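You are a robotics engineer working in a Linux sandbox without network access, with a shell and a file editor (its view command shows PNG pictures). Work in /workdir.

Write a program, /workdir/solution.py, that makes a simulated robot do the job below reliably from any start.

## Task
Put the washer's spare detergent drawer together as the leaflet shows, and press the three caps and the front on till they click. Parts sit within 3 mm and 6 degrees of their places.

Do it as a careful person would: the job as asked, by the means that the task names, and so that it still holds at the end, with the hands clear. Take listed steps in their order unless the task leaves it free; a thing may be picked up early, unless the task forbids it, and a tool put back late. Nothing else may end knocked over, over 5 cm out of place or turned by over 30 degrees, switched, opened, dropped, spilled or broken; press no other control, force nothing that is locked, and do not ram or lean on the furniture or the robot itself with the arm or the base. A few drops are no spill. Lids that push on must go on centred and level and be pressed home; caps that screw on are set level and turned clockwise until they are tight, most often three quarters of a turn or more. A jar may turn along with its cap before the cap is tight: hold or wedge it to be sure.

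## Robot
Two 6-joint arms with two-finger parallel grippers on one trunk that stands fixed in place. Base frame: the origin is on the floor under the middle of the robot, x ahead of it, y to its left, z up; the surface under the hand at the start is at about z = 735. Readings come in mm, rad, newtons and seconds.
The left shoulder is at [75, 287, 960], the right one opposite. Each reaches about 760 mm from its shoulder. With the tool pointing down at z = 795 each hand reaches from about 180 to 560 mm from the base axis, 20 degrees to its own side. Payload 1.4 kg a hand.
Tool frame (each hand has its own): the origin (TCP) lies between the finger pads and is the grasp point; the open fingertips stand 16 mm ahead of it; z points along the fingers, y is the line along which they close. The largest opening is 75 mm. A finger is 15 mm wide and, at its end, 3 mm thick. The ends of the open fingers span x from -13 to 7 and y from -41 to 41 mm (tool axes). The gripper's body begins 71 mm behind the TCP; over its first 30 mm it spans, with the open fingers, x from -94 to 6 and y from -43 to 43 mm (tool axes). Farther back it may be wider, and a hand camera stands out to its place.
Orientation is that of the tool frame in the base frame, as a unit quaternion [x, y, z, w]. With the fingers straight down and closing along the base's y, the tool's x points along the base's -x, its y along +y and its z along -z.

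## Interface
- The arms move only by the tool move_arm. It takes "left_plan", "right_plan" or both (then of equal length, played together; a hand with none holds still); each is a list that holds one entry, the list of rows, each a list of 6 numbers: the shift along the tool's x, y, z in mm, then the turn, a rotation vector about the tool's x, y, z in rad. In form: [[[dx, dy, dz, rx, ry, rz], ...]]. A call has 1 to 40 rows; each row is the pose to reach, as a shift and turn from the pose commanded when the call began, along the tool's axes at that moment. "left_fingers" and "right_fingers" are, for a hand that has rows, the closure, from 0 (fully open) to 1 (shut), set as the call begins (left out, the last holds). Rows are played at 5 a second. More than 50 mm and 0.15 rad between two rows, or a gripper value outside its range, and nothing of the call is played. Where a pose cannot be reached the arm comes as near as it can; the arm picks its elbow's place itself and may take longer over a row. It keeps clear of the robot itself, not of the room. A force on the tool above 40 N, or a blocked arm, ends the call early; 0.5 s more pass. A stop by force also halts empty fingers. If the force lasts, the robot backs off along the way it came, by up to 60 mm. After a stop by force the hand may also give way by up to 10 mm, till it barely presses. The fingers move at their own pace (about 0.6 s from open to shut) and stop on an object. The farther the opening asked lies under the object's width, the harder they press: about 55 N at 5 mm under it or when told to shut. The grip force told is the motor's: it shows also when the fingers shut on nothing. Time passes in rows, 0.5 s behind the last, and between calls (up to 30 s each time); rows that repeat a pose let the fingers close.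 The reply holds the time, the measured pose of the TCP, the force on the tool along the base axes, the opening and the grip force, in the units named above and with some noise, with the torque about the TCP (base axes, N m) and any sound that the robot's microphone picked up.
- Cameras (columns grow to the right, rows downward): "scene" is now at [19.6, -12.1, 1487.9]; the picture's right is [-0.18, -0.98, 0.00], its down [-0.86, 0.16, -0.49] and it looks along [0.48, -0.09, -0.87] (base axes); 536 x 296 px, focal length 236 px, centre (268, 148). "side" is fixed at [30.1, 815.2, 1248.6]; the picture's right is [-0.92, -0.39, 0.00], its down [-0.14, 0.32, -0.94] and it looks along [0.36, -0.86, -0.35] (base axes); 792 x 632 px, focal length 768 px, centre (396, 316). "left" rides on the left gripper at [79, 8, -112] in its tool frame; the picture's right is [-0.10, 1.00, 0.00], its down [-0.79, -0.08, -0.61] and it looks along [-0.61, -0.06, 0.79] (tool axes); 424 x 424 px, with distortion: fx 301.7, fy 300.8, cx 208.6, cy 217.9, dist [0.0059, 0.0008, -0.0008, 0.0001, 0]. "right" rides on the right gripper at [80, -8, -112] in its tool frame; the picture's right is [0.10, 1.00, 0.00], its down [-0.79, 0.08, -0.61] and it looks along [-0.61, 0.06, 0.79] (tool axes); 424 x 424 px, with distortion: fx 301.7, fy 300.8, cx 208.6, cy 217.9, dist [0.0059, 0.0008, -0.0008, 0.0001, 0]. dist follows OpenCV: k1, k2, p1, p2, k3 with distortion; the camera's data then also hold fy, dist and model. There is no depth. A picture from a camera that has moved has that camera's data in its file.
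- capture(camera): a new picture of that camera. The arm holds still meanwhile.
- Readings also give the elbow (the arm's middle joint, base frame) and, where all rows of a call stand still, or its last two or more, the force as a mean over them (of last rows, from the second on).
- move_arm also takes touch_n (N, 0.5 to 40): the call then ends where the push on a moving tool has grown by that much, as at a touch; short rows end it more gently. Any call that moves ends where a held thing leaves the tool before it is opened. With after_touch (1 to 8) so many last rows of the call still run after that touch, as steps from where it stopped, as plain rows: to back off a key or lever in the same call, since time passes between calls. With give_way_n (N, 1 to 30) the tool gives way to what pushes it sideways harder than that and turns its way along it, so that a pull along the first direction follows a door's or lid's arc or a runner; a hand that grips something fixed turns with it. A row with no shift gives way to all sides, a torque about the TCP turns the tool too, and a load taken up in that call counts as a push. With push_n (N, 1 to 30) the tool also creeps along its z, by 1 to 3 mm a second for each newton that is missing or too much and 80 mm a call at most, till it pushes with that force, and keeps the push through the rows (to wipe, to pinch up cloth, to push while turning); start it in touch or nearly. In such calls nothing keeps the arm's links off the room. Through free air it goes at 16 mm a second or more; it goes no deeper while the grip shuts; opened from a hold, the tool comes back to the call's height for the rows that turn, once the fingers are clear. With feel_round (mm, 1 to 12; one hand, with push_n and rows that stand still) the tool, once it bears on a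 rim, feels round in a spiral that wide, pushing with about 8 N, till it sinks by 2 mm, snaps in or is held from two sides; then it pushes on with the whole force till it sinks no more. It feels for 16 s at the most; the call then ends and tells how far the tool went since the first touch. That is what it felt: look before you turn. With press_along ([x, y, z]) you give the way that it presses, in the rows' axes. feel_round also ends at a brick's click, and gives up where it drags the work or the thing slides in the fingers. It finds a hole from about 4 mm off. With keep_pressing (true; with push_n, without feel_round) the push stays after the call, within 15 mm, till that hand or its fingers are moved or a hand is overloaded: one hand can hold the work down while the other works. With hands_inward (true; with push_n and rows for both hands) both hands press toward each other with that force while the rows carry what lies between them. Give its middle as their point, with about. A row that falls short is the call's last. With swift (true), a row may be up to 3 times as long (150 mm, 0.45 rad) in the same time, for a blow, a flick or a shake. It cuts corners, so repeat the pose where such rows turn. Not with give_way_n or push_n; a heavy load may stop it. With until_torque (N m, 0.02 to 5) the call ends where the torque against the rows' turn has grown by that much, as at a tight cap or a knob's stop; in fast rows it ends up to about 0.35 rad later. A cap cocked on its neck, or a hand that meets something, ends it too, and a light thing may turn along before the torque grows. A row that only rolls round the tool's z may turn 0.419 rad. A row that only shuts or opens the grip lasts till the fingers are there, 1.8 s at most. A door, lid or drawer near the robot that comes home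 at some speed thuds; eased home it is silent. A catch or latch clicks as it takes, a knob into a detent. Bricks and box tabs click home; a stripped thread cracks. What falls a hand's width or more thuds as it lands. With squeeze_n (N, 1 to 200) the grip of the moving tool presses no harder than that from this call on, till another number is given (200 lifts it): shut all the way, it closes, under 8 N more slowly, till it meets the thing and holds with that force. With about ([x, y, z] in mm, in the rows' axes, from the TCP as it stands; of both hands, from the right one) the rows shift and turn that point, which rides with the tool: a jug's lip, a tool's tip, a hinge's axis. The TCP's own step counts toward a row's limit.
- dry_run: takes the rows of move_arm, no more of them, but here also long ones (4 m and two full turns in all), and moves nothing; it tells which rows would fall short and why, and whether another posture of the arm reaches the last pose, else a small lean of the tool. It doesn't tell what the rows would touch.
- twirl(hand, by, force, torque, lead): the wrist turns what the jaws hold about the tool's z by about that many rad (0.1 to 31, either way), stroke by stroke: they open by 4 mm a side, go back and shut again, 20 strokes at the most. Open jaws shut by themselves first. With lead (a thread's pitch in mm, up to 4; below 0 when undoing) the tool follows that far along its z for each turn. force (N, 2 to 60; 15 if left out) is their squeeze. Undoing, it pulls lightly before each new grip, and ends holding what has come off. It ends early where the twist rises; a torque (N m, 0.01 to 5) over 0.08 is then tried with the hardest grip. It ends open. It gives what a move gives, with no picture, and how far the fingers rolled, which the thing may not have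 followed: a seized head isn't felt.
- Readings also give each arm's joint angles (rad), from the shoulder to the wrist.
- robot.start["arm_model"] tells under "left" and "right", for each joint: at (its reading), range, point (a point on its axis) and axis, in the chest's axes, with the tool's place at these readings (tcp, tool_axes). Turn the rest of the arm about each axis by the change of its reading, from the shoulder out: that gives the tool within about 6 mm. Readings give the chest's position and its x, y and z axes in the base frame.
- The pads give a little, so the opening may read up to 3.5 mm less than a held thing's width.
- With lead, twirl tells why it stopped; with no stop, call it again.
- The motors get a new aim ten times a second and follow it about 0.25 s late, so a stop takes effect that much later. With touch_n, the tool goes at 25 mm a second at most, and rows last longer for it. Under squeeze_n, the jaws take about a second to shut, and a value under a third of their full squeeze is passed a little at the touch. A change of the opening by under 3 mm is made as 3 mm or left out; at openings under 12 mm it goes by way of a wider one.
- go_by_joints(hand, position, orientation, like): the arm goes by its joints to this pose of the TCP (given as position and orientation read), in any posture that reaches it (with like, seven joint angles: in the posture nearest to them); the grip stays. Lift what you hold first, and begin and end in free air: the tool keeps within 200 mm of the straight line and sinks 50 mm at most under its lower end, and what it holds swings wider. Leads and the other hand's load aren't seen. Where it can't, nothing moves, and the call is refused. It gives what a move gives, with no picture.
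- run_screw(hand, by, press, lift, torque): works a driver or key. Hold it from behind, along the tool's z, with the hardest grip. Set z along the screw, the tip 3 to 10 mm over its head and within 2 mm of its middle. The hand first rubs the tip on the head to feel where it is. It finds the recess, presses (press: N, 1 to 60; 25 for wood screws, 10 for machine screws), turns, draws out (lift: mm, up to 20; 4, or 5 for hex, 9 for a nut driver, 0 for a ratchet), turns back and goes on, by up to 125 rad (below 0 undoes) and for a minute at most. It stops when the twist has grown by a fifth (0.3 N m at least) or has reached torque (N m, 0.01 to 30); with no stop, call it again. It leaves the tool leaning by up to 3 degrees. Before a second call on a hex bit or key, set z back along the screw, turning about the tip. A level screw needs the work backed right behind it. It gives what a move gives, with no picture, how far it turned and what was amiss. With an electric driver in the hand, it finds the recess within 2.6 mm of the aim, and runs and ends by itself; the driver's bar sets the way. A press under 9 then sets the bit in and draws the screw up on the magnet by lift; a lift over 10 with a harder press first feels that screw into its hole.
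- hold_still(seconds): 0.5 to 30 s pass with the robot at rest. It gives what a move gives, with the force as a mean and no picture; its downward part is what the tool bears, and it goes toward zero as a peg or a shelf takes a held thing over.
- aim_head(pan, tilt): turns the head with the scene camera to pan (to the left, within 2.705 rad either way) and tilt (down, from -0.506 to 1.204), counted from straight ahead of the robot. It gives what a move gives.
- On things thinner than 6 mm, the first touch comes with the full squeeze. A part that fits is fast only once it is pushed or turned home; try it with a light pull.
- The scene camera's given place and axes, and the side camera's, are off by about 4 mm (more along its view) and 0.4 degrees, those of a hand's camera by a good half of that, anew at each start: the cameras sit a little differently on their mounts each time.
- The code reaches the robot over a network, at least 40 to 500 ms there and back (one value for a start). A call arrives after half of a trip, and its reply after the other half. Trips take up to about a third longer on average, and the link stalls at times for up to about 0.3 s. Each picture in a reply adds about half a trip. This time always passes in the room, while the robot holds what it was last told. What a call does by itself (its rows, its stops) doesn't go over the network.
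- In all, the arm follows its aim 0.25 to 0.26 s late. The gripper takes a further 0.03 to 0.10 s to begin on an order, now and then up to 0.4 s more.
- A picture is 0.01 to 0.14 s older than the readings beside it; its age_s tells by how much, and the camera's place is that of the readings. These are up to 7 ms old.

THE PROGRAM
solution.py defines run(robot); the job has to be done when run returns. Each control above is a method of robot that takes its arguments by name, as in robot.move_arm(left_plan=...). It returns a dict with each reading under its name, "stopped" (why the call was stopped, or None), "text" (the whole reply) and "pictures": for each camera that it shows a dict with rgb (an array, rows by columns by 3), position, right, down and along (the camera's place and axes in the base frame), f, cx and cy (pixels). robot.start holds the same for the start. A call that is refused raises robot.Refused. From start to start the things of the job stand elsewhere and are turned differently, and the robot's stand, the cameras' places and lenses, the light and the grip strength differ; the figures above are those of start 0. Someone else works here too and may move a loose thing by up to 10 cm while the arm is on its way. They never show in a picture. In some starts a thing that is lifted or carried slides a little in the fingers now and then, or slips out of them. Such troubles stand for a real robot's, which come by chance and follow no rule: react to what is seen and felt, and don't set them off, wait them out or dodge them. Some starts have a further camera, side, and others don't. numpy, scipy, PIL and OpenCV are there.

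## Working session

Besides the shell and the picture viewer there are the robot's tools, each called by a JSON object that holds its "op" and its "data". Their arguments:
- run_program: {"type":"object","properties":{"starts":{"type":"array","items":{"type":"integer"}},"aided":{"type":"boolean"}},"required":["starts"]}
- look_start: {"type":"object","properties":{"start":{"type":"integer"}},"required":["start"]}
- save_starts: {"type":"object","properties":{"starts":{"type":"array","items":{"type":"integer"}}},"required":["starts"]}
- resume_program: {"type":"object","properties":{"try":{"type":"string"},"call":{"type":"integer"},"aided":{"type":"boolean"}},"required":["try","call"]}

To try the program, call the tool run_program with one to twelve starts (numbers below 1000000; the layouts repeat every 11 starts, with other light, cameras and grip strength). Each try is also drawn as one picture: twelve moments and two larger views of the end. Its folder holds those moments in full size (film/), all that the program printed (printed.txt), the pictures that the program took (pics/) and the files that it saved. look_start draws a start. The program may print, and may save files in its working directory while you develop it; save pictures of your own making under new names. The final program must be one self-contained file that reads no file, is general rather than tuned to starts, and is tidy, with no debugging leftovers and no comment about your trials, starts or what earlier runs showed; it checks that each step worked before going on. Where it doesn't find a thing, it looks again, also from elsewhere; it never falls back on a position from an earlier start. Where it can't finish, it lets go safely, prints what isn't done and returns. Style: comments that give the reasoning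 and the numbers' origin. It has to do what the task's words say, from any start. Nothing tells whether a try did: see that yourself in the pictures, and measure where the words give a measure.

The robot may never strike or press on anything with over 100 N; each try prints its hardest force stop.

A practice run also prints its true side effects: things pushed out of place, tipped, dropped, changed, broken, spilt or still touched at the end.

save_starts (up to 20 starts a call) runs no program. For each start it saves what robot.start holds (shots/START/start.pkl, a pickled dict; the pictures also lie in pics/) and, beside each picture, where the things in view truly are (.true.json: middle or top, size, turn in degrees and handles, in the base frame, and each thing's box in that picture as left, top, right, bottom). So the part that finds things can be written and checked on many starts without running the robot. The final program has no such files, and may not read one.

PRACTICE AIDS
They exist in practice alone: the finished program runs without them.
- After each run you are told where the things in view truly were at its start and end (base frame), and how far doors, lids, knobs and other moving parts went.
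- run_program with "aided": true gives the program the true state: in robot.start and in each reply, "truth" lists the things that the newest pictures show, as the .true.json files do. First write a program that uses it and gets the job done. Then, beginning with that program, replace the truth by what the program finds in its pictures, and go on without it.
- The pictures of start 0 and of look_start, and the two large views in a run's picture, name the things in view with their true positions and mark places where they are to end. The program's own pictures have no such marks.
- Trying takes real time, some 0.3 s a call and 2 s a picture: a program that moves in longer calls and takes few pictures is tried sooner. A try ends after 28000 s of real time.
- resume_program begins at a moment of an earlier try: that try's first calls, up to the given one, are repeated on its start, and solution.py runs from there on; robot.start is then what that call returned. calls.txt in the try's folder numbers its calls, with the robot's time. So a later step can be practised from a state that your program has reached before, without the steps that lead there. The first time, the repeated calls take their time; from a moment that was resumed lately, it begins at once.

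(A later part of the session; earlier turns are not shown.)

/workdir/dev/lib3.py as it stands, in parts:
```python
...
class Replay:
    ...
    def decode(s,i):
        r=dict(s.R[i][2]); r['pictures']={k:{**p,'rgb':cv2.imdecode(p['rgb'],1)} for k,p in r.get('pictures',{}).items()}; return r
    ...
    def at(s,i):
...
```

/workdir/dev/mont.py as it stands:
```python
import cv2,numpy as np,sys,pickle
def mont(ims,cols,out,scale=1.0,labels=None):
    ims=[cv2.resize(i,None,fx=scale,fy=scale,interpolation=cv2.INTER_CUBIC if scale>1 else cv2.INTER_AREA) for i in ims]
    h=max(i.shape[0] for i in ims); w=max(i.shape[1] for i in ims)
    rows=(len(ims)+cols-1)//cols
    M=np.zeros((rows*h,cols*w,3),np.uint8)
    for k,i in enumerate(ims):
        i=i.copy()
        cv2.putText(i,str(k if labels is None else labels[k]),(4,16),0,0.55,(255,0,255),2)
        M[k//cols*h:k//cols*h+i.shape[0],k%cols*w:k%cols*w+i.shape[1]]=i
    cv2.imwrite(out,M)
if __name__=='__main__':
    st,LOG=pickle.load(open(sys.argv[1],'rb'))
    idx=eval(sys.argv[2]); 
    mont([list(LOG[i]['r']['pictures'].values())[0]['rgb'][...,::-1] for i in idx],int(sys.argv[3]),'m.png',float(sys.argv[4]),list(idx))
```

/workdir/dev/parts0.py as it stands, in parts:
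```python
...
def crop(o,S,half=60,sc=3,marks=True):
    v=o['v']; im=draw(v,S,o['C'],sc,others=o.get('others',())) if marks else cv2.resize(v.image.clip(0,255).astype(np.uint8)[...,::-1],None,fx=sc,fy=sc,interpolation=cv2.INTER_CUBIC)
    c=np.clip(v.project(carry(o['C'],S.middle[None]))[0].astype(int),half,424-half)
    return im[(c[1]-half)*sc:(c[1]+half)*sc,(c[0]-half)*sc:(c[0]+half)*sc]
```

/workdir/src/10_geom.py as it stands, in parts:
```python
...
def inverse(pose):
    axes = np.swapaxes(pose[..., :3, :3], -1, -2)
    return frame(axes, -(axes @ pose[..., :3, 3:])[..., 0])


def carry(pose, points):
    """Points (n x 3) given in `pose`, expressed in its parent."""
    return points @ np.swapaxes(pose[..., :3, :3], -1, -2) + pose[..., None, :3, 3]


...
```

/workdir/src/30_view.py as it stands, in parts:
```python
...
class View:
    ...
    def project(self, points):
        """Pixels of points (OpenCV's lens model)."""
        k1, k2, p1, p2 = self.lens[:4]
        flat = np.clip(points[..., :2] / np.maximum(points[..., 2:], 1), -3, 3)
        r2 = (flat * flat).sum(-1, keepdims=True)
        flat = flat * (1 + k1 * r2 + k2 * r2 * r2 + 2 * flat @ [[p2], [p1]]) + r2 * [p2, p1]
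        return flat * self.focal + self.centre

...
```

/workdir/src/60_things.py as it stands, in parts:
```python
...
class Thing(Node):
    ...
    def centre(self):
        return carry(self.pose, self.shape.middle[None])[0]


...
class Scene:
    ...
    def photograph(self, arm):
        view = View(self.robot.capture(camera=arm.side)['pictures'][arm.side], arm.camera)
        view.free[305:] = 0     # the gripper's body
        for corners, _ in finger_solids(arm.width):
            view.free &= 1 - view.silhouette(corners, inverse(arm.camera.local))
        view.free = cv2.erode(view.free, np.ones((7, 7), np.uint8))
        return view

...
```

View /workdir/runs/013_start7/film.png

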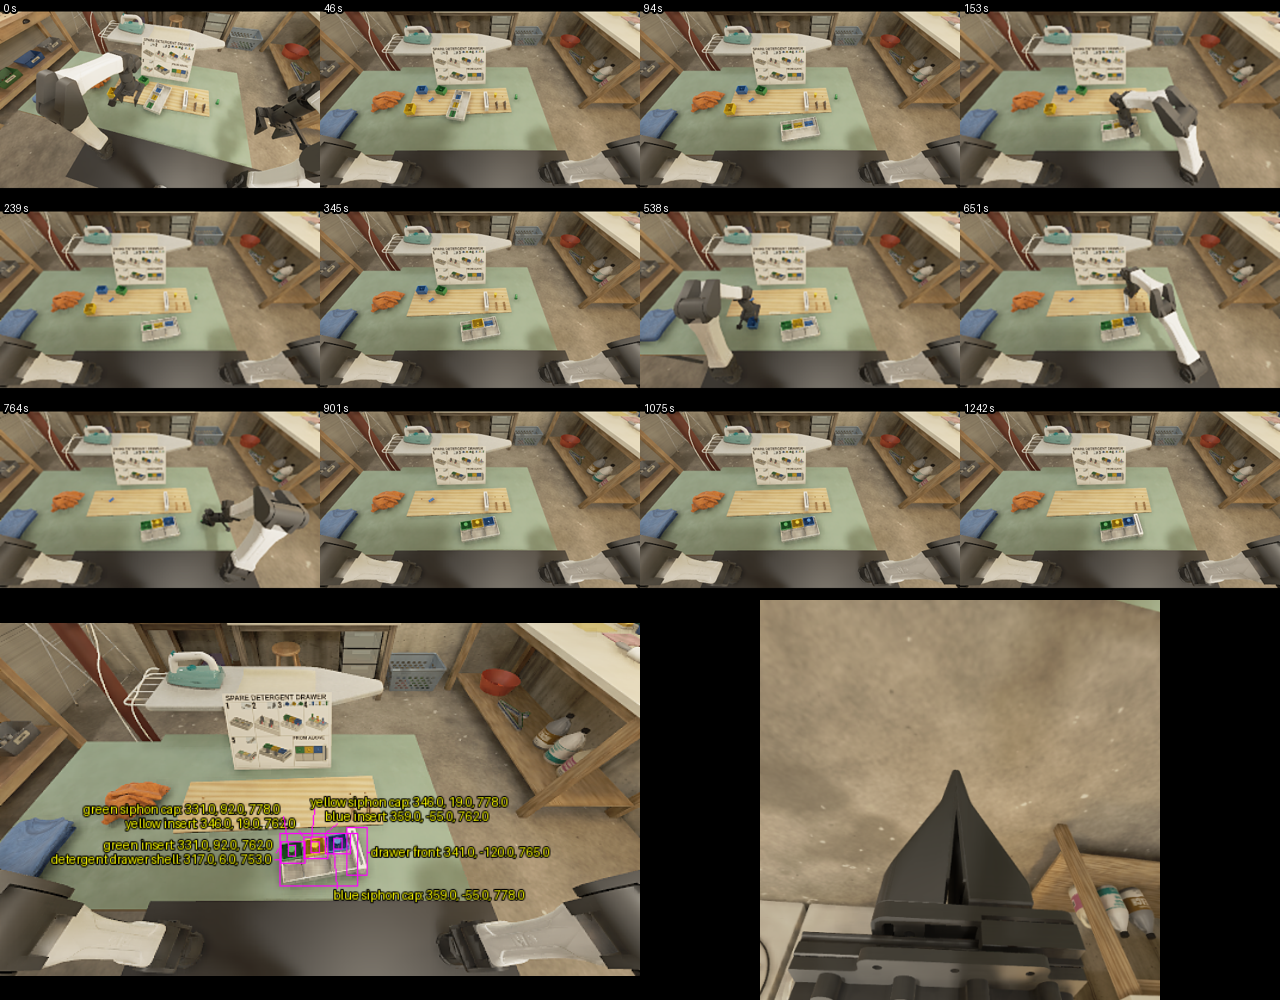

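```bash
cd /workdir/runs && sed -n '/PART front/,$p' 013_start3/log.txt | cut -c1-200 | head -150
```

```text
472  984 PART front
474  990       hunt front 0.69 True (False,)
474  990       follow front 0.72 jump 3.0 2.5
474  990   hop front right 4.7 26.6 lean 2 last True [284. 134. 739.]
476  994       follow front 0.71 jump 3.1 1.4
476  994   hop front right 3.6 26.6 lean 2 last True [284. 134. 739.]
478  996       follow front 0.69 jump 1.5 0.2
480 1001    approach [-0.8 -0.4  0.6  0.1 -0.1  0.1]
481 1003    gripped 26.3 26.6
483 1006       follow front 0.49 jump 1.5 1.9
485 1014       follow shell 0.56 jump 5.9 0.5
485 1014       follow front 0.55 jump 1.2 0.2
486 1018    settle [1.3  1.28 1.61] [0.03 0.19 0.01 0.21 0.09 0.  ] [ 0.04  0.05 -0.2   0.1   0.02 -0.36]
487 1021    settle [-0.42 -0.22 -0.28] [ 0.03 -0.1   0.13 -0.17 -0.14  0.23] [ 0.06 -0.01 -0.13 -0.   -0.07 -0.22]
488 1021       follow shell 0.56 jump 2.0 0.2
488 1021       follow front 0.58 jump 0.8 0.1
488 1021    miss [ 1.84 -0.72  1.  ] [-5. -0. -0.]
489 1025    settle [-0.74 -0.58 -0.35] [-0.   -0.34  0.56 -0.6  -0.11 -0.06] [ 0.06 -0.22  0.21 -0.36 -0.13 -0.26]
490 1028    settle [ 0.24 -0.07 -0.77] [-0.    0.16 -0.48  0.45  0.06  0.21] [ 0.06 -0.12 -0.07 -0.09 -0.1  -0.13]
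491 1028       follow shell 0.62 jump 0.9 0.1
491 1028       follow front 0.59 jump 0.3 0.0
491 1028    miss [ 0.97  0.16 -0.09] [-5. -0. -0.]
492 1031    dipped [ 2.6 -0.9 16.1 -0.2 -0.3  0.2]
493 1035    hooked [ 1.5 -7.1  6.2 -1.  -1.3 -0.4]
494 1037    lower 20.7 [ 3.9  1.7 15.9]
495 1040    lower 15.9 [ 4.2  2.4 16.1]
495 1040    went [ 3.2 -5.2  1.5 -0.9 -0.5 -0.2]
496 1048    wiggled [-0.1 -7.5  0.3 -0.2  0.2 -0.2]
497 1050    lower 14.5 [ 3.7  1.4 13.7]
497 1050    went [ 2.1 -4.4 -0.7 -0.6 -0.5 -0.2]
500 1055       follow shell 0.62 jump 2.4 0.3
500 1055       follow front 0.50 jump 3.7 6.2
501 1059    settle [-0.44 -2.48 -1.72] [ 0.08 -0.16 -0.07 -0.28 -0.02 -0.18] [ 0.11 -0.22 -0.12 -0.27 -0.11 -0.24]
502 1062    settle [1.78 1.52 2.68] [ 0.08  0.35 -0.07  0.29  0.09  0.05] [ 0.16 -0.01 -0.16 -0.09 -0.06 -0.21]
503 1062       follow shell 0.62 jump 1.1 0.2
503 1062       follow front 0.54 jump 0.2 0.3
503 1062    miss [2.1  0.36 2.27] [-5. -0. -0.]
504 1066    settle [-0.56  1.69  0.21] [-0.17 -0.05  0.11  0.14  0.07  0.02] [ 0.05 -0.03 -0.09 -0.01 -0.01 -0.2 ]
505 1068    settle [0.27 0.93 1.81] [ 0.06 -0.05  0.52 -0.4  -0.16  0.02] [ 0.09 -0.06  0.22 -0.25 -0.11 -0.19]
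506 1068       follow shell 0.63 jump 1.0 0.1
506 1068       follow front 0.55 jump 0.1 0.2
506 1068    miss [0.76 0.03 2.17] [-5. -0. -0.]
507 1071    dipped [ 1.5 -0.   5.9  0.3  0.3 -0.1]
508 1075    hooked [-1.7 -0.3 -8.7  0.1 -0.2 -0. ]
509 1077    lower 5.2 [ 0.6 -1.5  0.8]
509 1077    went [ -1.5  -0.5 -13.2   0.    0.1  -0.3]
510 1079    lower 5.3 [ 0.6 -1.5  3.5]
510 1079    lowered [-1.49 -0.55 -1.49  0.04  0.15 -0.21]
513 1084       follow shell 0.57 jump 2.0 0.1
513 1084       follow front 0.62 jump 0.6 0.7
513 1084    rests [-0.46  0.18  0.5  -0.11  0.6  -0.17] True
515 1088       follow shell 0.54 jump 0.4 0.1
515 1088       follow front 0.45 jump 2.0 0.8
515 1088       ASTRAY
515 1088       follow front 0.57 jump 7.1 6.4
516 1092    settle [ 1.37 -6.2   3.09] [ 0.25  0.41 -0.15 -1.16  0.47 -0.3 ] [ 0.24  0.18  0.13 -0.85  0.18 -0.37]
517 1095    settle [ 1.78 -2.16  3.22] [ 0.14  0.35  0.02 -0.53  0.41  0.01] [ 0.32  0.39  0.14 -1.16  0.42 -0.36]
518 1095       follow shell 0.49 jump 2.6 0.3
518 1095       ASTRAY
518 1095       follow shell 0.55 jump 2.6 0.4
518 1095       follow front 0.52 jump 0.3 0.9
518 1095       ASTRAY
518 1095       follow front 0.66 jump 2.7 5.5
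519 1100       TEXT heard: snap
519 1100    settle [1.85 0.51 4.46] [ 0.01  0.32  0.35 -0.39  0.46  0.07] [ 0.33  0.58  0.35 -1.4   0.7  -0.32]
520 1103    settle [ 3.04 -0.27  4.67] [ 0.01  0.15  0.64 -0.67  0.9  -0.1 ] [ 0.33  0.67  0.74 -1.8   1.24 -0.38]
522 1106    press 4.0 [ 3.6 -0.7 -8.6  0.3  1.2  0.2] [0.7, 2.6, 8.6] False
523 1107    press 6.5 [ 4.6 -0.4 -7.7  0.2  1.2  0.3] [0.4, 0.6, 10.1] False
524 1108    press 9.0 [ 3.3 -0.4 -7.6  0.2  1.1  0.2] [0.3, 0.1, 10.3] False
525 1109    press 11.5 [ 3.3 -0.2 -7.1  0.1  1.1  0.2] [1.1, 0.3, 13.9] False
526 1110    press 14.0 [ 3.1  0.3 -6.6  0.   1.   0.1] [0.9, 0.6, 16.2] False
527 1111       TEXT right hand out of reach, approached as far as the arm can: row 1 (row 1: the arm would meet the robot's body; short by 3.0 mm and 0.0 rad)
530 1115       follow shell 0.50 jump 2.5 0.3
530 1115       follow front 0.54 jump 0.9 1.8
530 1115       ASTRAY
530 1115       follow front 0.61 jump 4.3 5.6
530 1115    rests [-0.26  3.51 -3.8   5.34  1.2   1.06] True
530 1115 TROUBLE the front isn't home
534 1127       follow shell 0.66 jump 2.2 0.3
534 1127 PART front
534 1127   hop front left 1.9 26.6 lean 5 last True [284. 135. 739.]
536 1133       follow front 0.59 jump 3.2 1.9
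536 1133   hop front left 0.8 26.6 lean 4 last True [284. 135. 739.]
538 1136       follow front 0.57 jump 1.5 0.7
540 1140    approach [ 1.7  1.9 -0.5 -0.2  0.2 -0.4]
541 1142    gripped 26.3 26.6
543 1145       follow front 0.57 jump 3.7 2.2
545 1148       follow shell 0.15 jump 5.1 0.7
545 1148       hunt shell 0.35 False ()
545 1148       follow front 0.60 jump 0.4 0.3
547 1155       follow shell 0.08 jump 2.1 0.4
547 1155       hunt shell 0.35 False ()
547 1155       follow front 0.60 jump 0.1 0.1
548 1162 TROUBLE the front or its seat is not to be seen
551 1168       follow front 0.07 jump 1.7 1.7
553 1172       follow front 0.08 jump 0.3 0.3
554 1178    lower 32.4 [33.7 -4.5 31.7]
554 1178    set down [ 31.4 -27.5  11.3  -6.4  -6.6   6.5]
557 1182       hunt front 0.35 False ()
560 1199       follow shell -0.00 jump 0.7 0.1
560 1199       hunt shell 0.44 True (False,)
560 1199       follow shell 0.48 jump 1.5 0.3
560 1199       follow front 0.52 jump 9.4 8.9
560 1199 PART front
562 1210       follow shell 0.48 jump 5.8 1.3
562 1210       hunt front 0.5 True (False,)
562 1210       follow front 0.62 jump 0.2 1.6
563 1231    settle [-0.45  2.22  1.3 ] [-0.36  0.3  -0.03 -0.    0.02 -0.58] [-0.12  0.01 -0.26 -0.31  0.1  -0.38]
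564 1234    settle [0.02 0.57 0.78] [-0.13  0.19 -0.03 -0.    0.02  0.11] [-0.19  0.13 -0.28 -0.31  0.11 -0.31]
565 1234       follow shell 0.45 jump 1.4 0.2
565 1234       follow front 0.56 jump 0.5 0.2
566 1238    settle [1.64 0.38 0.13] [ 0.14 -0.08  0.21  0.08 -0.09 -0.  ] [-0.11  0.08 -0.15 -0.26  0.05 -0.32]
567 1241    settle [-0.85 -0.27  0.06] [ 0.03  0.09 -0.14 -0.03 -0.09 -0.  ] [-0.09  0.13 -0.23 -0.28 -0.01 -0.32]
569 1244    press 4.0 [-0.1 -0.2 -1.6  0.  -0.   0. ] [0.7, -0.6, 3.8] False
570 1245    press 6.5 [ 0.1 -0.2 -1.3  0.   0.   0. ] [0.7, 1.0, 7.1] False
571 1246    press 9.0 [-0.4 -0.2 -1.2  0.  -0.1  0. ] [0.4, -0.5, 8.2] False
572 1247    press 11.5 [ 0.4 -0.2 -0.9  0.   0.   0.1] [1.4, -0.7, 10.9] False
573 1248    press 14.0 [ 0.2  0.1 -0.3 -0.1  0.   0. ] [-0.2, 0.0, 11.8] False
574 1249    press 16.5 [ 0.2  0.1 -0.3 -0.1  0.   0. ] [0.1, -0.6, 16.8] False
575 1250    press 19.0 [-0.   0.1 -0.2 -0.1 -0.   0. ] [0.2, -0.2, 16.6] False
576 1251    press 21.5 [ 0.3  0.2  0.3 -0.1  0.1  0.1] [-1.5, -0.7, 21.2] False
577 1252    press 24.0 [ 0.6  0.1  0.7 -0.1  0.1  0.1] [1.0, 0.1, 23.5] False
578 1253    press 26.5 [ 0.9  0.5  1.2 -0.2  0.2  0.1] [-0.1, 0.2, 25.4] False
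579 1254    press 29.0 [ 2.4  0.4  2.1 -0.2  0.4  0.1] [0.5, 0.2, 27.9] False
580 1255    press 31.5 [ 4.   0.3  3.7 -0.2  0.8  0.1] [0.4, 0.9, 30.5] False
581 1256    press 31.5 [ 4.3  0.9  4.2 -0.2  0.9 -0. ] [0.8, 0.5, 31.3] False
582 1257    press 34.0 [ 4.3  0.9  5.1 -0.2  0.9 -0. ] [1.3, -0.1, 32.1] False
583 1258    press 36.5 [ 4.6  0.9  5.6 -0.2  1.1 -0. ] [0.7, 0.1, 34.9] False
586 1263       follow shell 0.55 jump 2.8 0.9
586 1263       follow front 0.62 jump 0.8 0.7
586 1263    rests [-0.75  0.18 -0.12  0.53  0.23 -0.37] True
588 1266       follow shell 0.60 jump 0.7 0.4
588 1266       follow front 0.62 jump 0.5 0.1
589 1270    settle [-0.7   0.26 -1.06] [-0.02 -0.14 -0.11  0.15 -0.16  0.11] [-0.11  0.05 -0.3  -0.19 -0.1  -0.25]
590 1270       follow shell 0.60 jump 1.3 0.4
590 1270       follow front 0.58 jump 0.2 0.2
591 1273    settle [-0.83 -0.08 -0.37] [-0.15  0.01 -0.14  0.05  0.17 -0.13] [-0.2   0.05 -0.38 -0.16  0.   -0.33]
593 1276    press 4.0 [-0.3 -0.2 -1.6  0.2 -0.2  0.1] [0.1, 0.3, 5.2] False
594 1277    press 6.5 [-0.1 -0.9 -1.3  0.2 -0.1  0.1] [0.2, 0.6, 4.9] False
595 1278    press 9.0 [ 0.2 -0.2 -0.9  0.2 -0.1  0.1] [0.8, 0.6, 8.5] False
596 1279    press 11.5 [ 0.2  0.4 -0.9  0.2 -0.1 -0. ] [-0.4, -0.6, 9.9] False
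597 1280    press 14.0 [-0.   0.4 -0.9  0.2 -0.2 -0. ] [0.7, -0.2, 13.1] False
598 1281    press 16.5 [ 0.3  0.1 -0.3  0.1 -0.1  0.1] [0.0, 0.1, 14.7] False
599 1282    press 19.0 [ 0.6  0.1  0.1  0.1 -0.1  0.1] [1.7, 0.7, 18.7] False
600 1283    press 21.5 [ 0.6  0.1  0.1  0.1 -0.1  0.1] [0.1, 0.6, 19.4] False
601 1284    press 24.0 [1.2 0.1 1.  0.1 0.  0.1] [2.3, 1.7, 24.1] False
602 1285    press 26.5 [ 0.4  0.7  0.7  0.1 -0.1 -0. ] [0.3, 0.6, 25.5] False
603 1286    press 29.0 [ 2.2  0.7  2.1  0.1  0.2 -0. ] [0.9, 0.3, 27.2] False
604 1287    press 29.0 [ 2.2  0.7  2.1  0.1  0.2 -0. ] [0.1, 1.0, 27.8] False
605 1288    press 31.5 [ 3.9  0.6  3.8  0.1  0.6 -0. ] [0.4, -1.2, 30.4] False
```

```bash
cd /workdir/runs && sed -n '/PART blue cap/,$p' 013_start4/log.txt | cut -c1-200 | head -150
```

```text
348  695 PART blue cap
350  703       hunt blue cap 0.64 True (False,)
350  703       follow blue cap 0.64 jump 1.4 1.2
350  703   hop blue cap left 1.7 23.6 lean 1 last True [312. -63. 756.]
352  707       follow blue cap 0.68 jump 3.5 0.2
352  707   hop blue cap left 0.8 23.6 lean 1 last True [312. -63. 756.]
354  710       follow blue cap 0.70 jump 0.9 0.3
354  710   hop blue cap left 0.6 23.6 lean 1 last True [312. -63. 756.]
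356  712       follow blue cap 0.66 jump 0.8 0.2
358  717    approach [-0.   2.   1.3  0.   0.3 -0.2]
359  719    gripped 22.7 23.6
361  721       follow blue cap 0.64 jump 1.4 0.7
361  721       ASTRAY
361  721       follow blue cap 0.70 jump 8.0 2.4
363  728       follow shell 0.56 jump 0.8 0.9
363  728       follow blue insert 0.59 jump 1.7 0.1
363  728       follow blue cap 0.46 jump 0.5 0.4
363  728       ASTRAY
363  728       follow blue cap 0.63 jump 5.2 10.5
364  732    settle [-1.18  2.54 -3.02] [ 0.02 -0.07 -0.61  0.26 -0.17  0.07] [-0.07  0.04 -0.57 -0.01 -0.12 -0.17]
365  735    settle [ 0.96 -2.46  1.38] [ 0.02 -0.07  0.48 -0.03  0.1   0.07] [-0.05 -0.01 -0.29 -0.03 -0.07 -0.12]
366  735       follow shell 0.50 jump 3.1 0.4
366  735       follow blue insert 0.59 jump 0.8 0.2
366  735       follow blue cap 0.54 jump 0.8 0.1
366  735    miss [-1.02 -5.09  0.5 ] [-5.  0.  0.]
367  739    settle [-1.89 -0.78 -0.05] [ 0.24  0.15 -0.27  0.14  0.04 -0.1 ] [ 0.09  0.08 -0.45  0.06 -0.04 -0.19]
368  742    settle [ 1.46 -0.79  1.09] [-0.16 -0.27  0.74 -0.43  0.1   0.13] [-0.   -0.08 -0.01 -0.21  0.02 -0.11]
369  742       follow shell 0.54 jump 1.2 0.1
369  742       follow blue insert 0.59 jump 0.8 0.0
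369  742       follow blue cap 0.51 jump 0.2 0.1
369  742    miss [ 2.59 -0.06  0.89] [-5.  0.  0.]
370  746    settle [ 0.72  2.78 -2.11] [-0.17  0.01 -0.54  0.3  -0.24  0.14] [-0.1  -0.07 -0.33 -0.02 -0.12 -0.03]
371  749    settle [-0.51 -0.66 -0.2 ] [ 0.12 -0.1   0.13 -0.06 -0.01 -0.14] [-0.03 -0.13 -0.25 -0.06 -0.13 -0.11]
372  749       follow shell 0.52 jump 1.3 0.2
372  749       follow blue insert 0.59 jump 0.9 0.1
372  749       follow blue cap 0.54 jump 0.1 0.0
372  749    miss [-1.03 -1.77  0.73] [-5.  0.  0.]
373  752    dipped [-0.6  0.  -1.6 -0.  -0.1 -0.2]
374  759    hooked [ 1.5  2.9 -4.9  0.3 -0.3  0.4]
375  761    lower 9.0 [ 2.6 -0.8  8.5]
375  761    went [ 1.6  3.1 -5.4  0.6 -0.8  0.2]
376  769    wiggled [-0.6  4.7 -5.2 -0.1  0.6 -0.2]
377  772    lower 8.8 [3.4 0.1 8.6]
377  772    went [ 0.1  3.8 -5.3  0.5 -0.2  0.1]
380  776       follow shell 0.56 jump 1.6 0.3
380  776       follow blue insert 0.54 jump 0.4 0.1
380  776       follow blue cap 0.56 jump 0.6 3.6
381  780    settle [-0.04 -2.    1.69] [ 0.01  0.22  0.04  0.12  0.29 -0.33] [-0.03  0.   -0.23  0.01  0.05 -0.31]
382  783    settle [0.61 1.25 0.54] [-0.1   0.11 -0.07 -0.11 -0.1   0.01] [-0.09  0.07 -0.27 -0.05 -0.01 -0.3 ]
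383  783       follow shell 0.50 jump 1.7 0.1
383  783       follow blue insert 0.51 jump 1.1 0.0
383  783       follow blue cap 0.57 jump 0.8 0.3
383  783    miss [-0.76  0.62  1.1 ] [-4. -4.  0.]
384  786    dipped [-1.3 -1.9 -2.4  0.2  0.3  0.1]
385  793    hooked [ 3.8  2.2 -5.1  0.1 -0.4 -0.1]
386  796    lower 8.8 [ 0.7 -2.9  7.7]
386  796    went [ 3.7  1.1 -6.1  0.4 -0.9 -0.1]
387  804    wiggled [ 0.1  2.7 -5.3 -0.5  0.1 -0.2]
388  806    lower 8.7 [1.9 0.4 8.1]
388  806    went [-0.1  1.8 -5.8 -0.1 -0.4  0.2]
391  810       follow shell 0.54 jump 2.7 0.2
391  810       follow blue insert 0.54 jump 0.4 0.1
391  810       follow blue cap 0.59 jump 0.6 0.5
392  814    settle [-0.08  0.3  -1.29] [ 0.08 -0.04 -0.21  0.22 -0.2   0.06] [-0.04  0.04 -0.4   0.08 -0.13 -0.26]
393  814       follow shell 0.52 jump 0.9 0.2
393  814       follow blue insert 0.55 jump 0.2 0.1
393  814       follow blue cap 0.57 jump 0.4 0.1
393  814    miss [-0.82 -0.21 -1.1 ] [-4.  4.  0.]
394  818    dipped [-0.7  2.  -1.5  0.2 -0.  -0.1]
395  824    hooked [-0.3  1.2 -7.6  0.1 -0.   0.6]
396  827    lower 6.4 [1.7 1.3 5.5]
396  827    went [-1.5  1.9 -8.6  0.2  0.2  0.4]
397  829    lower 17.3 [ 1.5  1.7 16.9]
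397  829    lowered [-1.82  1.71 11.87  0.3   0.1   0.37]
400  834       follow shell 0.56 jump 1.3 0.2
400  834       follow blue insert 0.60 jump 0.4 0.0
400  834       follow blue cap 0.12 jump 0.3 0.1
402  837       follow shell 0.61 jump 3.2 0.4
402  837       follow blue cap 0.15 jump 1.1 0.4
402  837       ASTRAY
402  837       follow blue cap 0.36 jump 18.9 9.0
402  837    rests [-14.16  -4.34   5.89  -1.33  -8.89   0.6 ] True
402  837 TROUBLE the blue cap isn't home
405  845       follow shell 0.66 jump 0.8 0.1
405  845       follow front 0.69 jump 0.2 0.0
405  845       follow green cap 0.60 jump 0.1 0.2
405  845 PART green cap
407  853       hunt green cap 0.75 True (False,)
407  853       follow green cap 0.75 jump 2.7 0.9
407  853   hop green cap right 30.8 23.6 lean 36 last False [ 300. -460.  735.]
409  862       follow green cap 0.68 jump 1.7 0.8
409  862   hop green cap right 43.0 23.6 lean 4 last False [510. -78. 753.]
411  870       follow green cap 0.60 jump 5.0 0.9
411  870   hop green cap right 31.1 23.6 lean 36 last False [ 300. -460.  735.]
413  879       follow green cap 0.62 jump 4.5 0.4
413  879   hop green cap right 43.2 23.6 lean 4 last False [510. -78. 753.]
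415  888       follow green cap 0.59 jump 3.8 0.7
415  888   hop green cap right 42.2 23.6 lean 4 last False [510. -78. 753.]
417  892       follow green cap 0.51 jump 1.2 0.1
417  892       ASTRAY
417  892       follow green cap 0.60 jump 5.4 3.8
419  896    approach [ 0.4 -3.8 -3.7  0.6  0.9 -0. ]
420  898    gripped 22.7 23.6
422  901       follow green cap 0.62 jump 5.5 4.7
424  910       follow green cap 0.70 jump 0.2 2.4
426  912       follow green cap 0.59 jump 0.1 1.2
427  915    lower 26.3 [-1.7 -1.8 18.5]
428  917    lower 18.5 [-1.2 -1.5 17.5]
428  917    set down [ 0.5  1.9 -0.7  0.1 -0.1  0.2]
431  922       follow green cap 0.55 jump 4.2 2.3
431  922   hop green cap left 22.8 23.6 lean 40 last False [340. 380. 735.]
434  938       follow green cap 0.71 jump 4.2 0.7
434  938   hop green cap left 21.9 23.6 lean 40 last False [340. 380. 735.]
436  942       follow green cap 0.62 jump 3.2 0.4
438  946    approach [ 0.8  3.8 -1.6 -0.3  0.1 -0.4]
439  948    gripped 22.7 23.6
441  950       follow green cap 0.84 jump 2.5 1.1
443  956       follow green cap 0.89 jump 0.2 0.1
445  958       follow green cap 0.74 jump 0.9 1.9
445  958       ASTRAY
445  958       follow green cap 0.88 jump 1.8 3.5
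446  962    lower 23.9 [-1.9  1.9 18.9]
447  964    lower 18.9 [-1.7  2.5 18.4]
447  964    set down [ 3.4  3.   0.5  0.7 -1.6 -0.1]
450  969       follow green cap 0.47 jump 2.0 0.2
450  969       ASTRAY
450  969       follow green cap 0.54 jump 2.1 3.9
450  969   hop green cap left 1.7 23.6 lean 4 last True [310.  88. 757.]
452  976       follow green cap 0.56 jump 1.2 2.5
452  976   hop green cap left 0.7 23.6 lean 5 last True [310.  88. 757.]
454  979       follow green cap 0.47 jump 1.1 0.6
454  979       ASTRAY
454  979       follow green cap 0.55 jump 2.4 2.5
456  983    approach [-1.3 -0.5 -1.2  0.1  0.  -0.1]
457  985    gripped 22.7 23.6
459  988       follow green cap 0.42 jump 3.2 0.3
461  995       follow shell 0.61 jump 3.5 0.6
461  995       follow green insert 0.71 jump 0.3 0.2
461  995       follow green cap 0.45 jump 0.8 0.6
462 1000    settle [ 0.42 -1.27  0.48] [ 0.06 -0.15  0.34 -0.16  0.08  0.14] [-0.   -0.05 -0.2  -0.02 -0.08 -0.18]
463 1002    settle [-0.75  1.87 -1.47] [-0.11 -0.15 -0.18  0.01 -0.09  0.03] [-0.07 -0.14 -0.3  -0.02 -0.14 -0.16]
464 1002       follow shell 0.59 jump 0.5 0.1
464 1002       follow green insert 0.71 jump 0.2 0.1
464 1002       follow green cap 0.41 jump 0.6 0.0
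464 1002    miss [-0.79  1.11 -1.49] [-5.  0.  0.]
465 1005    dipped [-2.5  0.4  0.3  0.   0.4  0.1]
466 1012    hooked [-1.3  1.   1.1  0.2  0.4  0.6]
467 1015    lower 15.1 [ 1.6  0.9 15.7]
467 1015    went [-1.3  1.6  1.7  0.2  0.3  0.4]
468 1023    wiggled [-1.9  1.5  1.2 -0.8  1.  -0.2]
```

```bash
cd /workdir && export OMP_NUM_THREADS=1; cat dev/rec.py dev/mv.py dev/lib3.py; python3 dev/mv.py 13:4 356,361,363,366,372,380,393,400,402 3 0.6
```

```text
import pickle,glob,sys,cv2,numpy as np
np.set_printoptions(suppress=True,linewidth=220,precision=2)
def rundir(tag): return glob.glob('/workdir/runs/%03d_start%s'%tuple(map(int,tag.split(':'))))[0]
def records(tag,pics=False):
    f=open(rundir(tag)+'/rec.pkl','rb'); out=[]
    while True:
        try: n,a,r=pickle.load(f)
        except EOFError: return out
        if pics:
            for p in r.get('pictures',{}).values(): p['rgb']=cv2.imdecode(p['rgb'],1)
        out.append((n,a,r))
def short(t): return ''.join(w[0] for w in t['name'].split())
if __name__=='__main__':
    R=records(sys.argv[1]); lo,hi=map(int,sys.argv[2].split('-')); pat=sys.argv[3] if len(sys.argv)>3 else None
    for i in range(lo,min(hi+1,len(R))):
        n,a,r=R[i]; s='left' if 'left_plan' in a or a.get('camera')=='left' or a.get('hand')=='left' else 'right'
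        o='%d %s %s '%(i,n[:4],s[0])
        if s+'_position' in r: o+='t%.1f rows %d %s F%s w%.1f g%.0f %s'%(r['clock'],len(a.get(s+'_plan',[[]])[0]),r[s+'_position'],r[s+'_wrist_force'],r[s+'_width'],r[s+'_gripper_force'],r['stopped'] or '')
        if pat and n=='capture': o+=' '.join('%s %s y%s t%s'%(short(t),[int(v) for v in t['centre']],t.get('yaw'),t.get('tilt')) for t in r.get('truth',[]) if any(p in t['name'] for p in pat.split(',')))
        print(o[:220])
import sys,glob,cv2,os
sys.path.insert(0,'/workdir/dev')
from mont import mont
d=sys.argv[1] if '/' in sys.argv[1] else glob.glob('/workdir/runs/%03d_start%s'%tuple(map(int,sys.argv[1].split(':'))))[0]
have={int(os.path.basename(f)[1:-4]):f for f in glob.glob(d+'/v*.jpg')}
idx=[]
for a in sys.argv[2].split(','):
    if '-' in a: lo,hi=map(int,a.split('-')); idx+=[i for i in sorted(have) if lo<=i<=hi]
    else: idx.append(min(have,key=lambda i:abs(i-int(a))))
cols=int(sys.argv[3]) if len(sys.argv)>3 else 3; sc=float(sys.argv[4]) if len(sys.argv)>4 else 0.6
mont([cv2.imread(have[i]) for i in idx],cols,'/workdir/m.png',sc,idx)
# replay of looks from snap.pkl
import glob,sys,pickle,time,copy
sys.path.insert(0,'/workdir/dev')
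SNAP=LOG=REPLY=FOLLOWED=SEEN=lambda *a,**k:None
for f in sorted(glob.glob('/workdir/src/*.py')): exec(compile(open(f).read(),f,'exec'),globals())
from rec import records,rundir
from mont import mont
np.set_printoptions(suppress=True,linewidth=200,precision=2)
class Replay:
    class Refused(Exception): pass
    def __init__(s,tag):
        s.tag=tag; s.R=records(tag); s.start=s.decode(0); s.snaps={}
        f=open(rundir(tag)+'/snap.pkl','rb')
        while True:
            try: x=pickle.load(f)
            except EOFError: break
            s.snaps[x[0]]=x
        s.job=Job(s); s.scene=s.job.scene
        s.R=[r for r in s.R if 'refused' not in r[2]]
    def decode(s,i):
        r=dict(s.R[i][2]); r['pictures']={k:{**p,'rgb':cv2.imdecode(p['rgb'],1)} for k,p in r.get('pictures',{}).items()}; return r
    def capture(s,camera): return s.decode(s.i)
    def aim_head(s,**k): pass
    def at(s,i):
        calls,side,things,st,cov,top,room,site=s.snaps[i]; sc=s.scene; M=sc.belief.members
        for m,d in zip(M,st):
            for k,v in copy.deepcopy(d).items():
                if k in('parent','held'): v=None if v is None else M[v]
                if k=='failures' and len(v)!=len(m.grips): continue
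                setattr(m,k,v)
        sc.belief.covariance=cov.copy(); sc.top=top.astype(np.float32); sc.room=room.astype(np.float32); sc.site=site if np.ndim(site)==2 else sc.shell.pose; s.i=i
        k=[p.done for p in sc.parts]
        if k!=getattr(s,'k',None): sc.take_stock(); s.k=k
        s.truth=s.R[i][2].get('truth',[])
        return sc.arms[side=='right'],[M[t] for t in things]
def truth_of(t,tr):
    w={'first':'divider','second':'divider'}.get(t.name.split()[0]); c=[x for x in tr if (w in x['name'] if w else all(k in x['name'] for k in t.name.split()))]
    return min(c,key=lambda x:norm(x['centre']-t.centre)) if c else None
def paint(sc,view,k=2):
    im=cv2.resize(view.image.clip(0,255).astype(np.uint8)[...,::-1],None,fx=k,fy=k,interpolation=cv2.INTER_CUBIC)
    for t in sc.things:
        if not t.known: continue
        P,l,px,n,_=view.edges(t.shape,inverse(view.camera.pose)@t.pose,sc.company(view,t,t.pose))
        for p in px: cv2.circle(im,tuple(np.round(((p+0.5)*k-0.5)*16).astype(int)),9,(0,0,255) if t.colour!=WOOD else (255,0,255),-1,cv2.LINE_AA,4)
    return im
```

View /workdir/m.png

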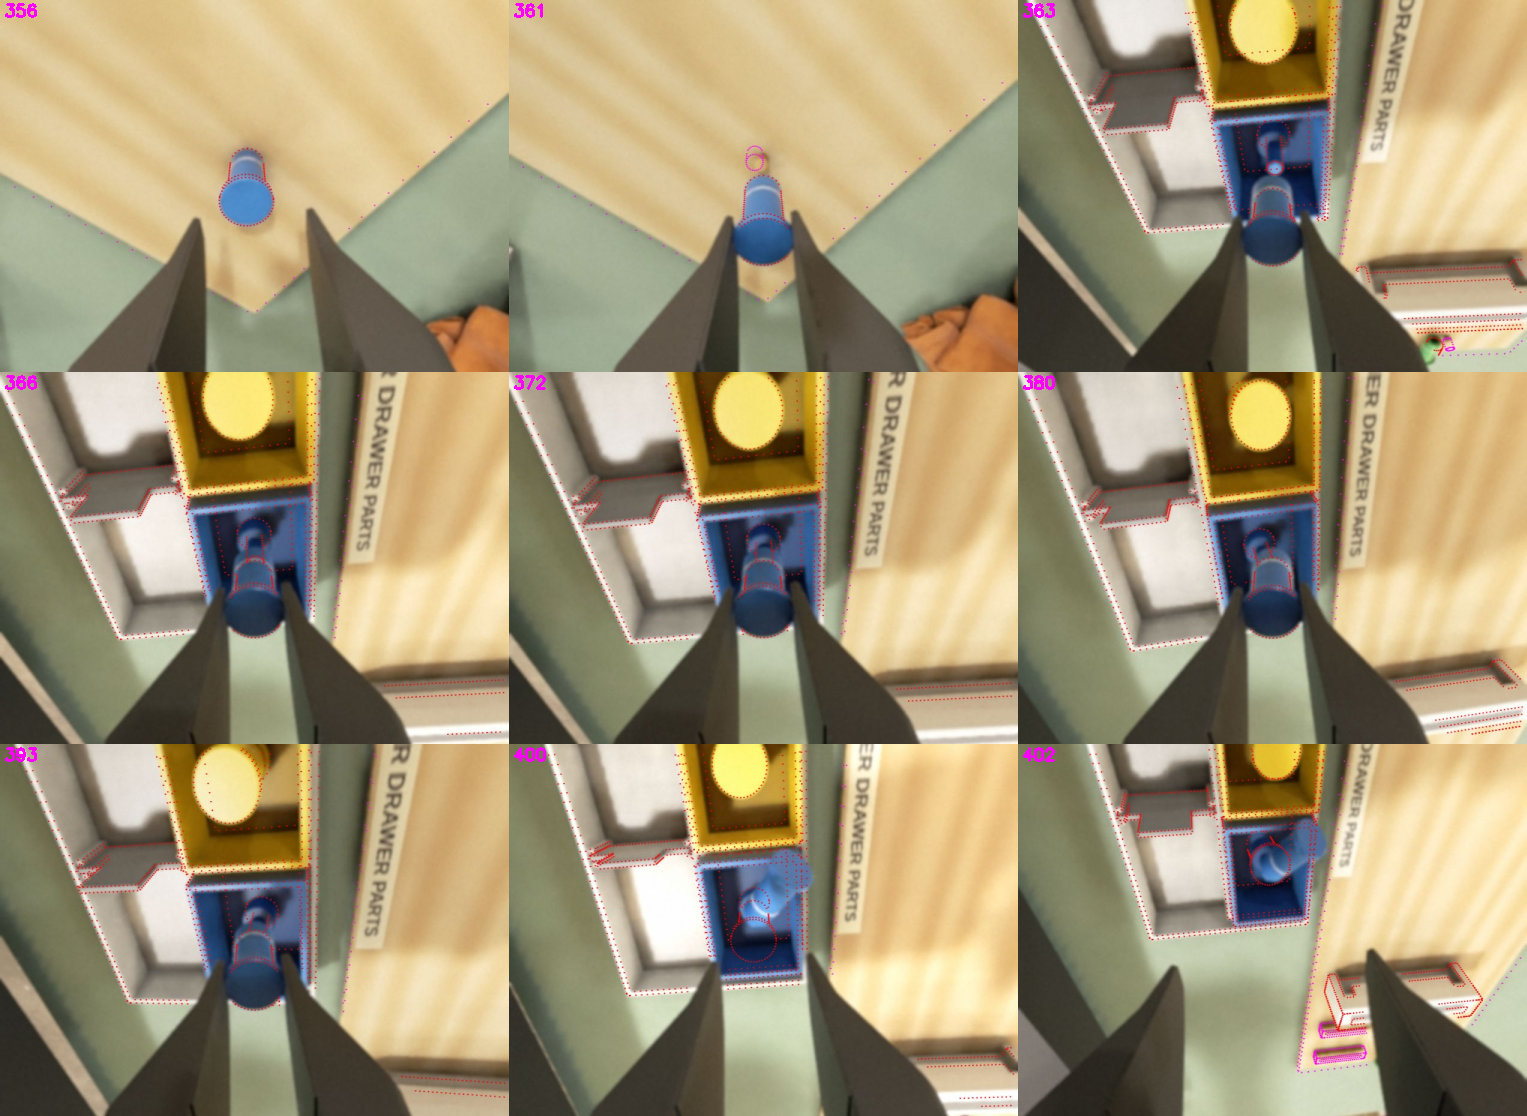

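```bash
cd /workdir && export OMP_NUM_THREADS=1; cat > dev/crop.py <<'E'
# crop.py RUN:START calls cols zoom name [pad]  -> raw crops around a thing
import sys
sys.path.insert(0,'/workdir/dev')
from lib3 import *
ims=[];labs=[]
for spec in sys.argv[1].split('+'):
    tag,calls,name=spec.split('/'); R=Replay(tag)
    for i in map(int,calls.split(',')):
        arm,things=R.at(i); sc=R.scene; t=[x for x in sc.parts if x.name==name.replace('_',' ')][0]
        view=sc.photograph(arm); c=view.project(carry(inverse(view.camera.pose),t.centre[None]))[0]
        h=int(sys.argv[4]) if len(sys.argv)>4 else 50
        raw=R.decode(i)['pictures'][arm.side]['rgb'][...,::-1]
        im=cv2.getRectSubPix(np.ascontiguousarray(raw),(2*h,2*h),tuple(map(float,c.round())))
        z=float(sys.argv[3]); ims.append(cv2.resize(im,None,fx=z,fy=z,interpolation=cv2.INTER_CUBIC)); labs.append(i)
mont(ims,int(sys.argv[2]),'/workdir/m.png',1,labs)
E
python3 dev/crop.py 13:4/356,361,363,366/blue_cap+13:4/411,422,441,459/green_cap 4 3.8 50; python3 dev/rec.py 13:4 354-402 "blue siphon" | grep capt
```

```text
354 capt l bsc [523, 283, 765] y-91.0 t0
356 capt l bsc [523, 283, 765] y-91.0 t0
361 capt l bsc [522, 284, 807] y-91.0 t1
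363 capt l bsc [311, -52, 831] y138.0 t13
366 capt l bsc [312, -58, 813] y137.0 t4
369 capt l bsc [316, -53, 813] y138.0 t4
372 capt l bsc [312, -54, 813] y137.0 t4
380 capt l bsc [309, -51, 829] y138.0 t9
383 capt l bsc [307, -54, 814] y137.0 t10
391 capt l bsc [319, -55, 828] y137.0 t10
393 capt l bsc [319, -54, 814] y137.0 t9
400 capt l bsc [325, -50, 786] y137.0 t59
402 capt l bsc [325, -50, 786] y137.0 t59
```

View /workdir/m.png

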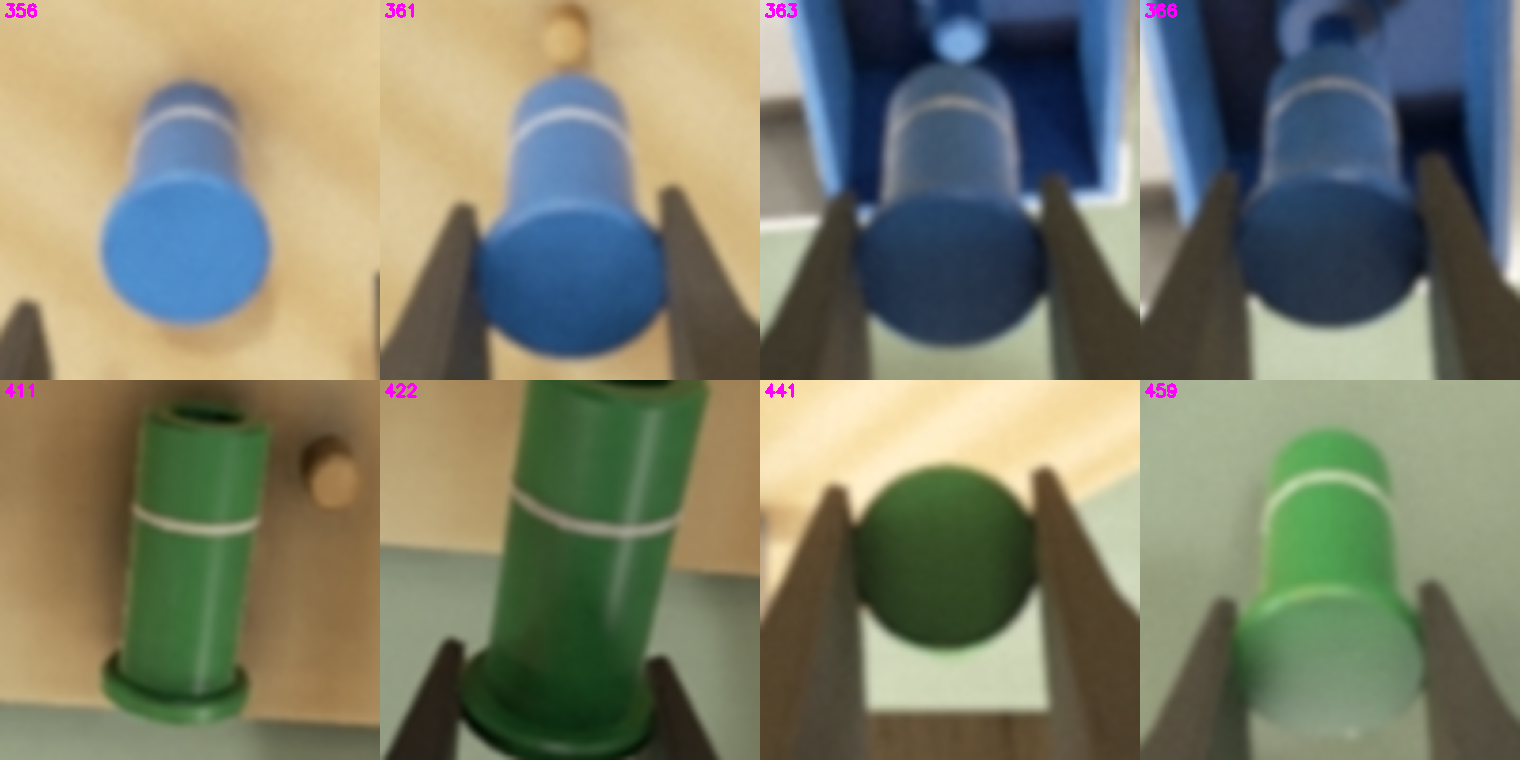

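```bash
cd /workdir/runs && for s in 0 3 4 7; do echo "=== $s"; grep -E "PART|  hop|rests|TROUBLE|BLOCKED|TEXT|went|lowered|ASTRAY" 013_start$s/log.txt | sed '/PART front/,$d' | awk '{ if ($3=="PART") printf "\n%s %s %s: ", $1,$4,$5; else if ($3=="hop") printf "h"; else if ($3=="ASTRAY") printf "A"; else if ($3=="TEXT") printf " <%s>", $5; else if ($3=="TROUBLE") printf " !%s", $NF; else { l=$0; sub(/.*\[/,"",l); sub(/\].*/,"",l); split(l,a," "); printf " %s %.1f ", substr($3,1,4), a[3] } }'; echo; done
```

```text
=== 0
hh
37 first divider: hh went -1.1  went -15.3  lowe 1.6  rest -0.3 
69 second divider: hh went -15.1  lowe 0.1  rest -0.1 
103 yellow insert: hh went -7.6  lowe 23.3  rest 23.4  rest -0.6 
154 green insert: hh went -7.3  lowe 24.4  rest 24.2  rest 0.5 
206 blue insert: hhhh went -7.0  lowe 24.1  rest 24.3  rest -0.0 
283 yellow cap: hh went -14.9  lowe 2.3  rest 2.1  <snap> rest 0.5 
327 blue cap: hh went -14.7  lowe 4.3  rest 2.6  <snap> rest 0.8 
369 green cap: hhhhhAhh went -15.4  lowe 2.1  rest 2.1  <snap> rest 0.6 
=== 3
hh
37 first divider: hh went -3.6  went -15.6  lowe -0.2  rest -0.3 
68 second divider: hh went -13.8  lowe -0.1  rest -0.5 
102 yellow insert: hh went -8.2  lowe 23.5  rest 23.8  rest -0.2 
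155 blue insert: hh went -7.5  lowe 23.7  rest 24.5  rest 0.5 
211 green insert: hhhh went -7.0  lowe 24.2  rest 23.6  rest 0.1 
288 blue cap: hh went -12.8  lowe 2.2  rest 1.3  <snap> rest -0.6 
329 yellow cap: hhhAA went -12.7  lowe 1.6  rest 1.5 AA <snap> rest 0.3 
381 green cap: hhhhAhhAA went -1.7  went -15.2  lowe -0.3  rest 1.1  <snap> rest -0.4 
=== 4
hh
37 first divider: hh went -14.0  lowe 2.2  rest 1.7 
71 second divider: hhA went -13.6  lowe 5.2  rest 4.4  rest 0.6 
112 green insert: hh went -7.4  lowe 24.2  rest 23.3  rest -0.3 
173 yellow insert: hh went -6.5  lowe 24.4  rest 24.8  rest -0.4 
229 blue insert: hhhh went -7.4  lowe 24.3  rest 23.6  rest -1.1 
300 yellow cap: hhA went -14.3  lowe 2.7  rest 2.0  <snap> rest 0.3 
348 blue cap: hhhAA went -5.4  went -5.3  went -6.1  went -5.8  went -8.6  lowe 11.9 A rest 5.9  !home
405 green cap: hhhhhAhhAAhhA went 1.7  went 1.4 A went -5.5  went -5.4 A went 0.7  went -12.5  lowe 1.2  rest 2.1 A <snap> rest 0.6 
522 blue cap: hAhhhhh !still
549 blue cap: hAhAhAhAhAhA !still
570 blue cap: hAhAhAhAhAh !still
590 blue cap: hhA !fingers
=== 7
hh
37 second divider: hh went -3.3  went -16.1  lowe 0.6  rest -0.2 
70 first divider: hh went -14.3  lowe -1.4  rest 0.6 
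100 yellow insert: hh went -8.6  lowe 23.0  rest 23.3  rest -1.0 
160 green insert: hhhhA went -7.6  lowe 23.8  rest 24.3  rest 0.2 
233 blue insert: hhhh went -7.6  lowe 24.0  rest 23.9 A rest -0.3 
304 yellow cap: hh went -14.7  lowe 0.0  rest 1.2 A <snap> rest 0.3 
348 green cap: hhhhAhh went -14.2  lowe 2.0  rest 0.7 A <snap> rest 0.4 
432 blue cap: hhhAhhhh went -17.0  lowe 2.5  rest 2.2 A <snap> rest 1.0 
```

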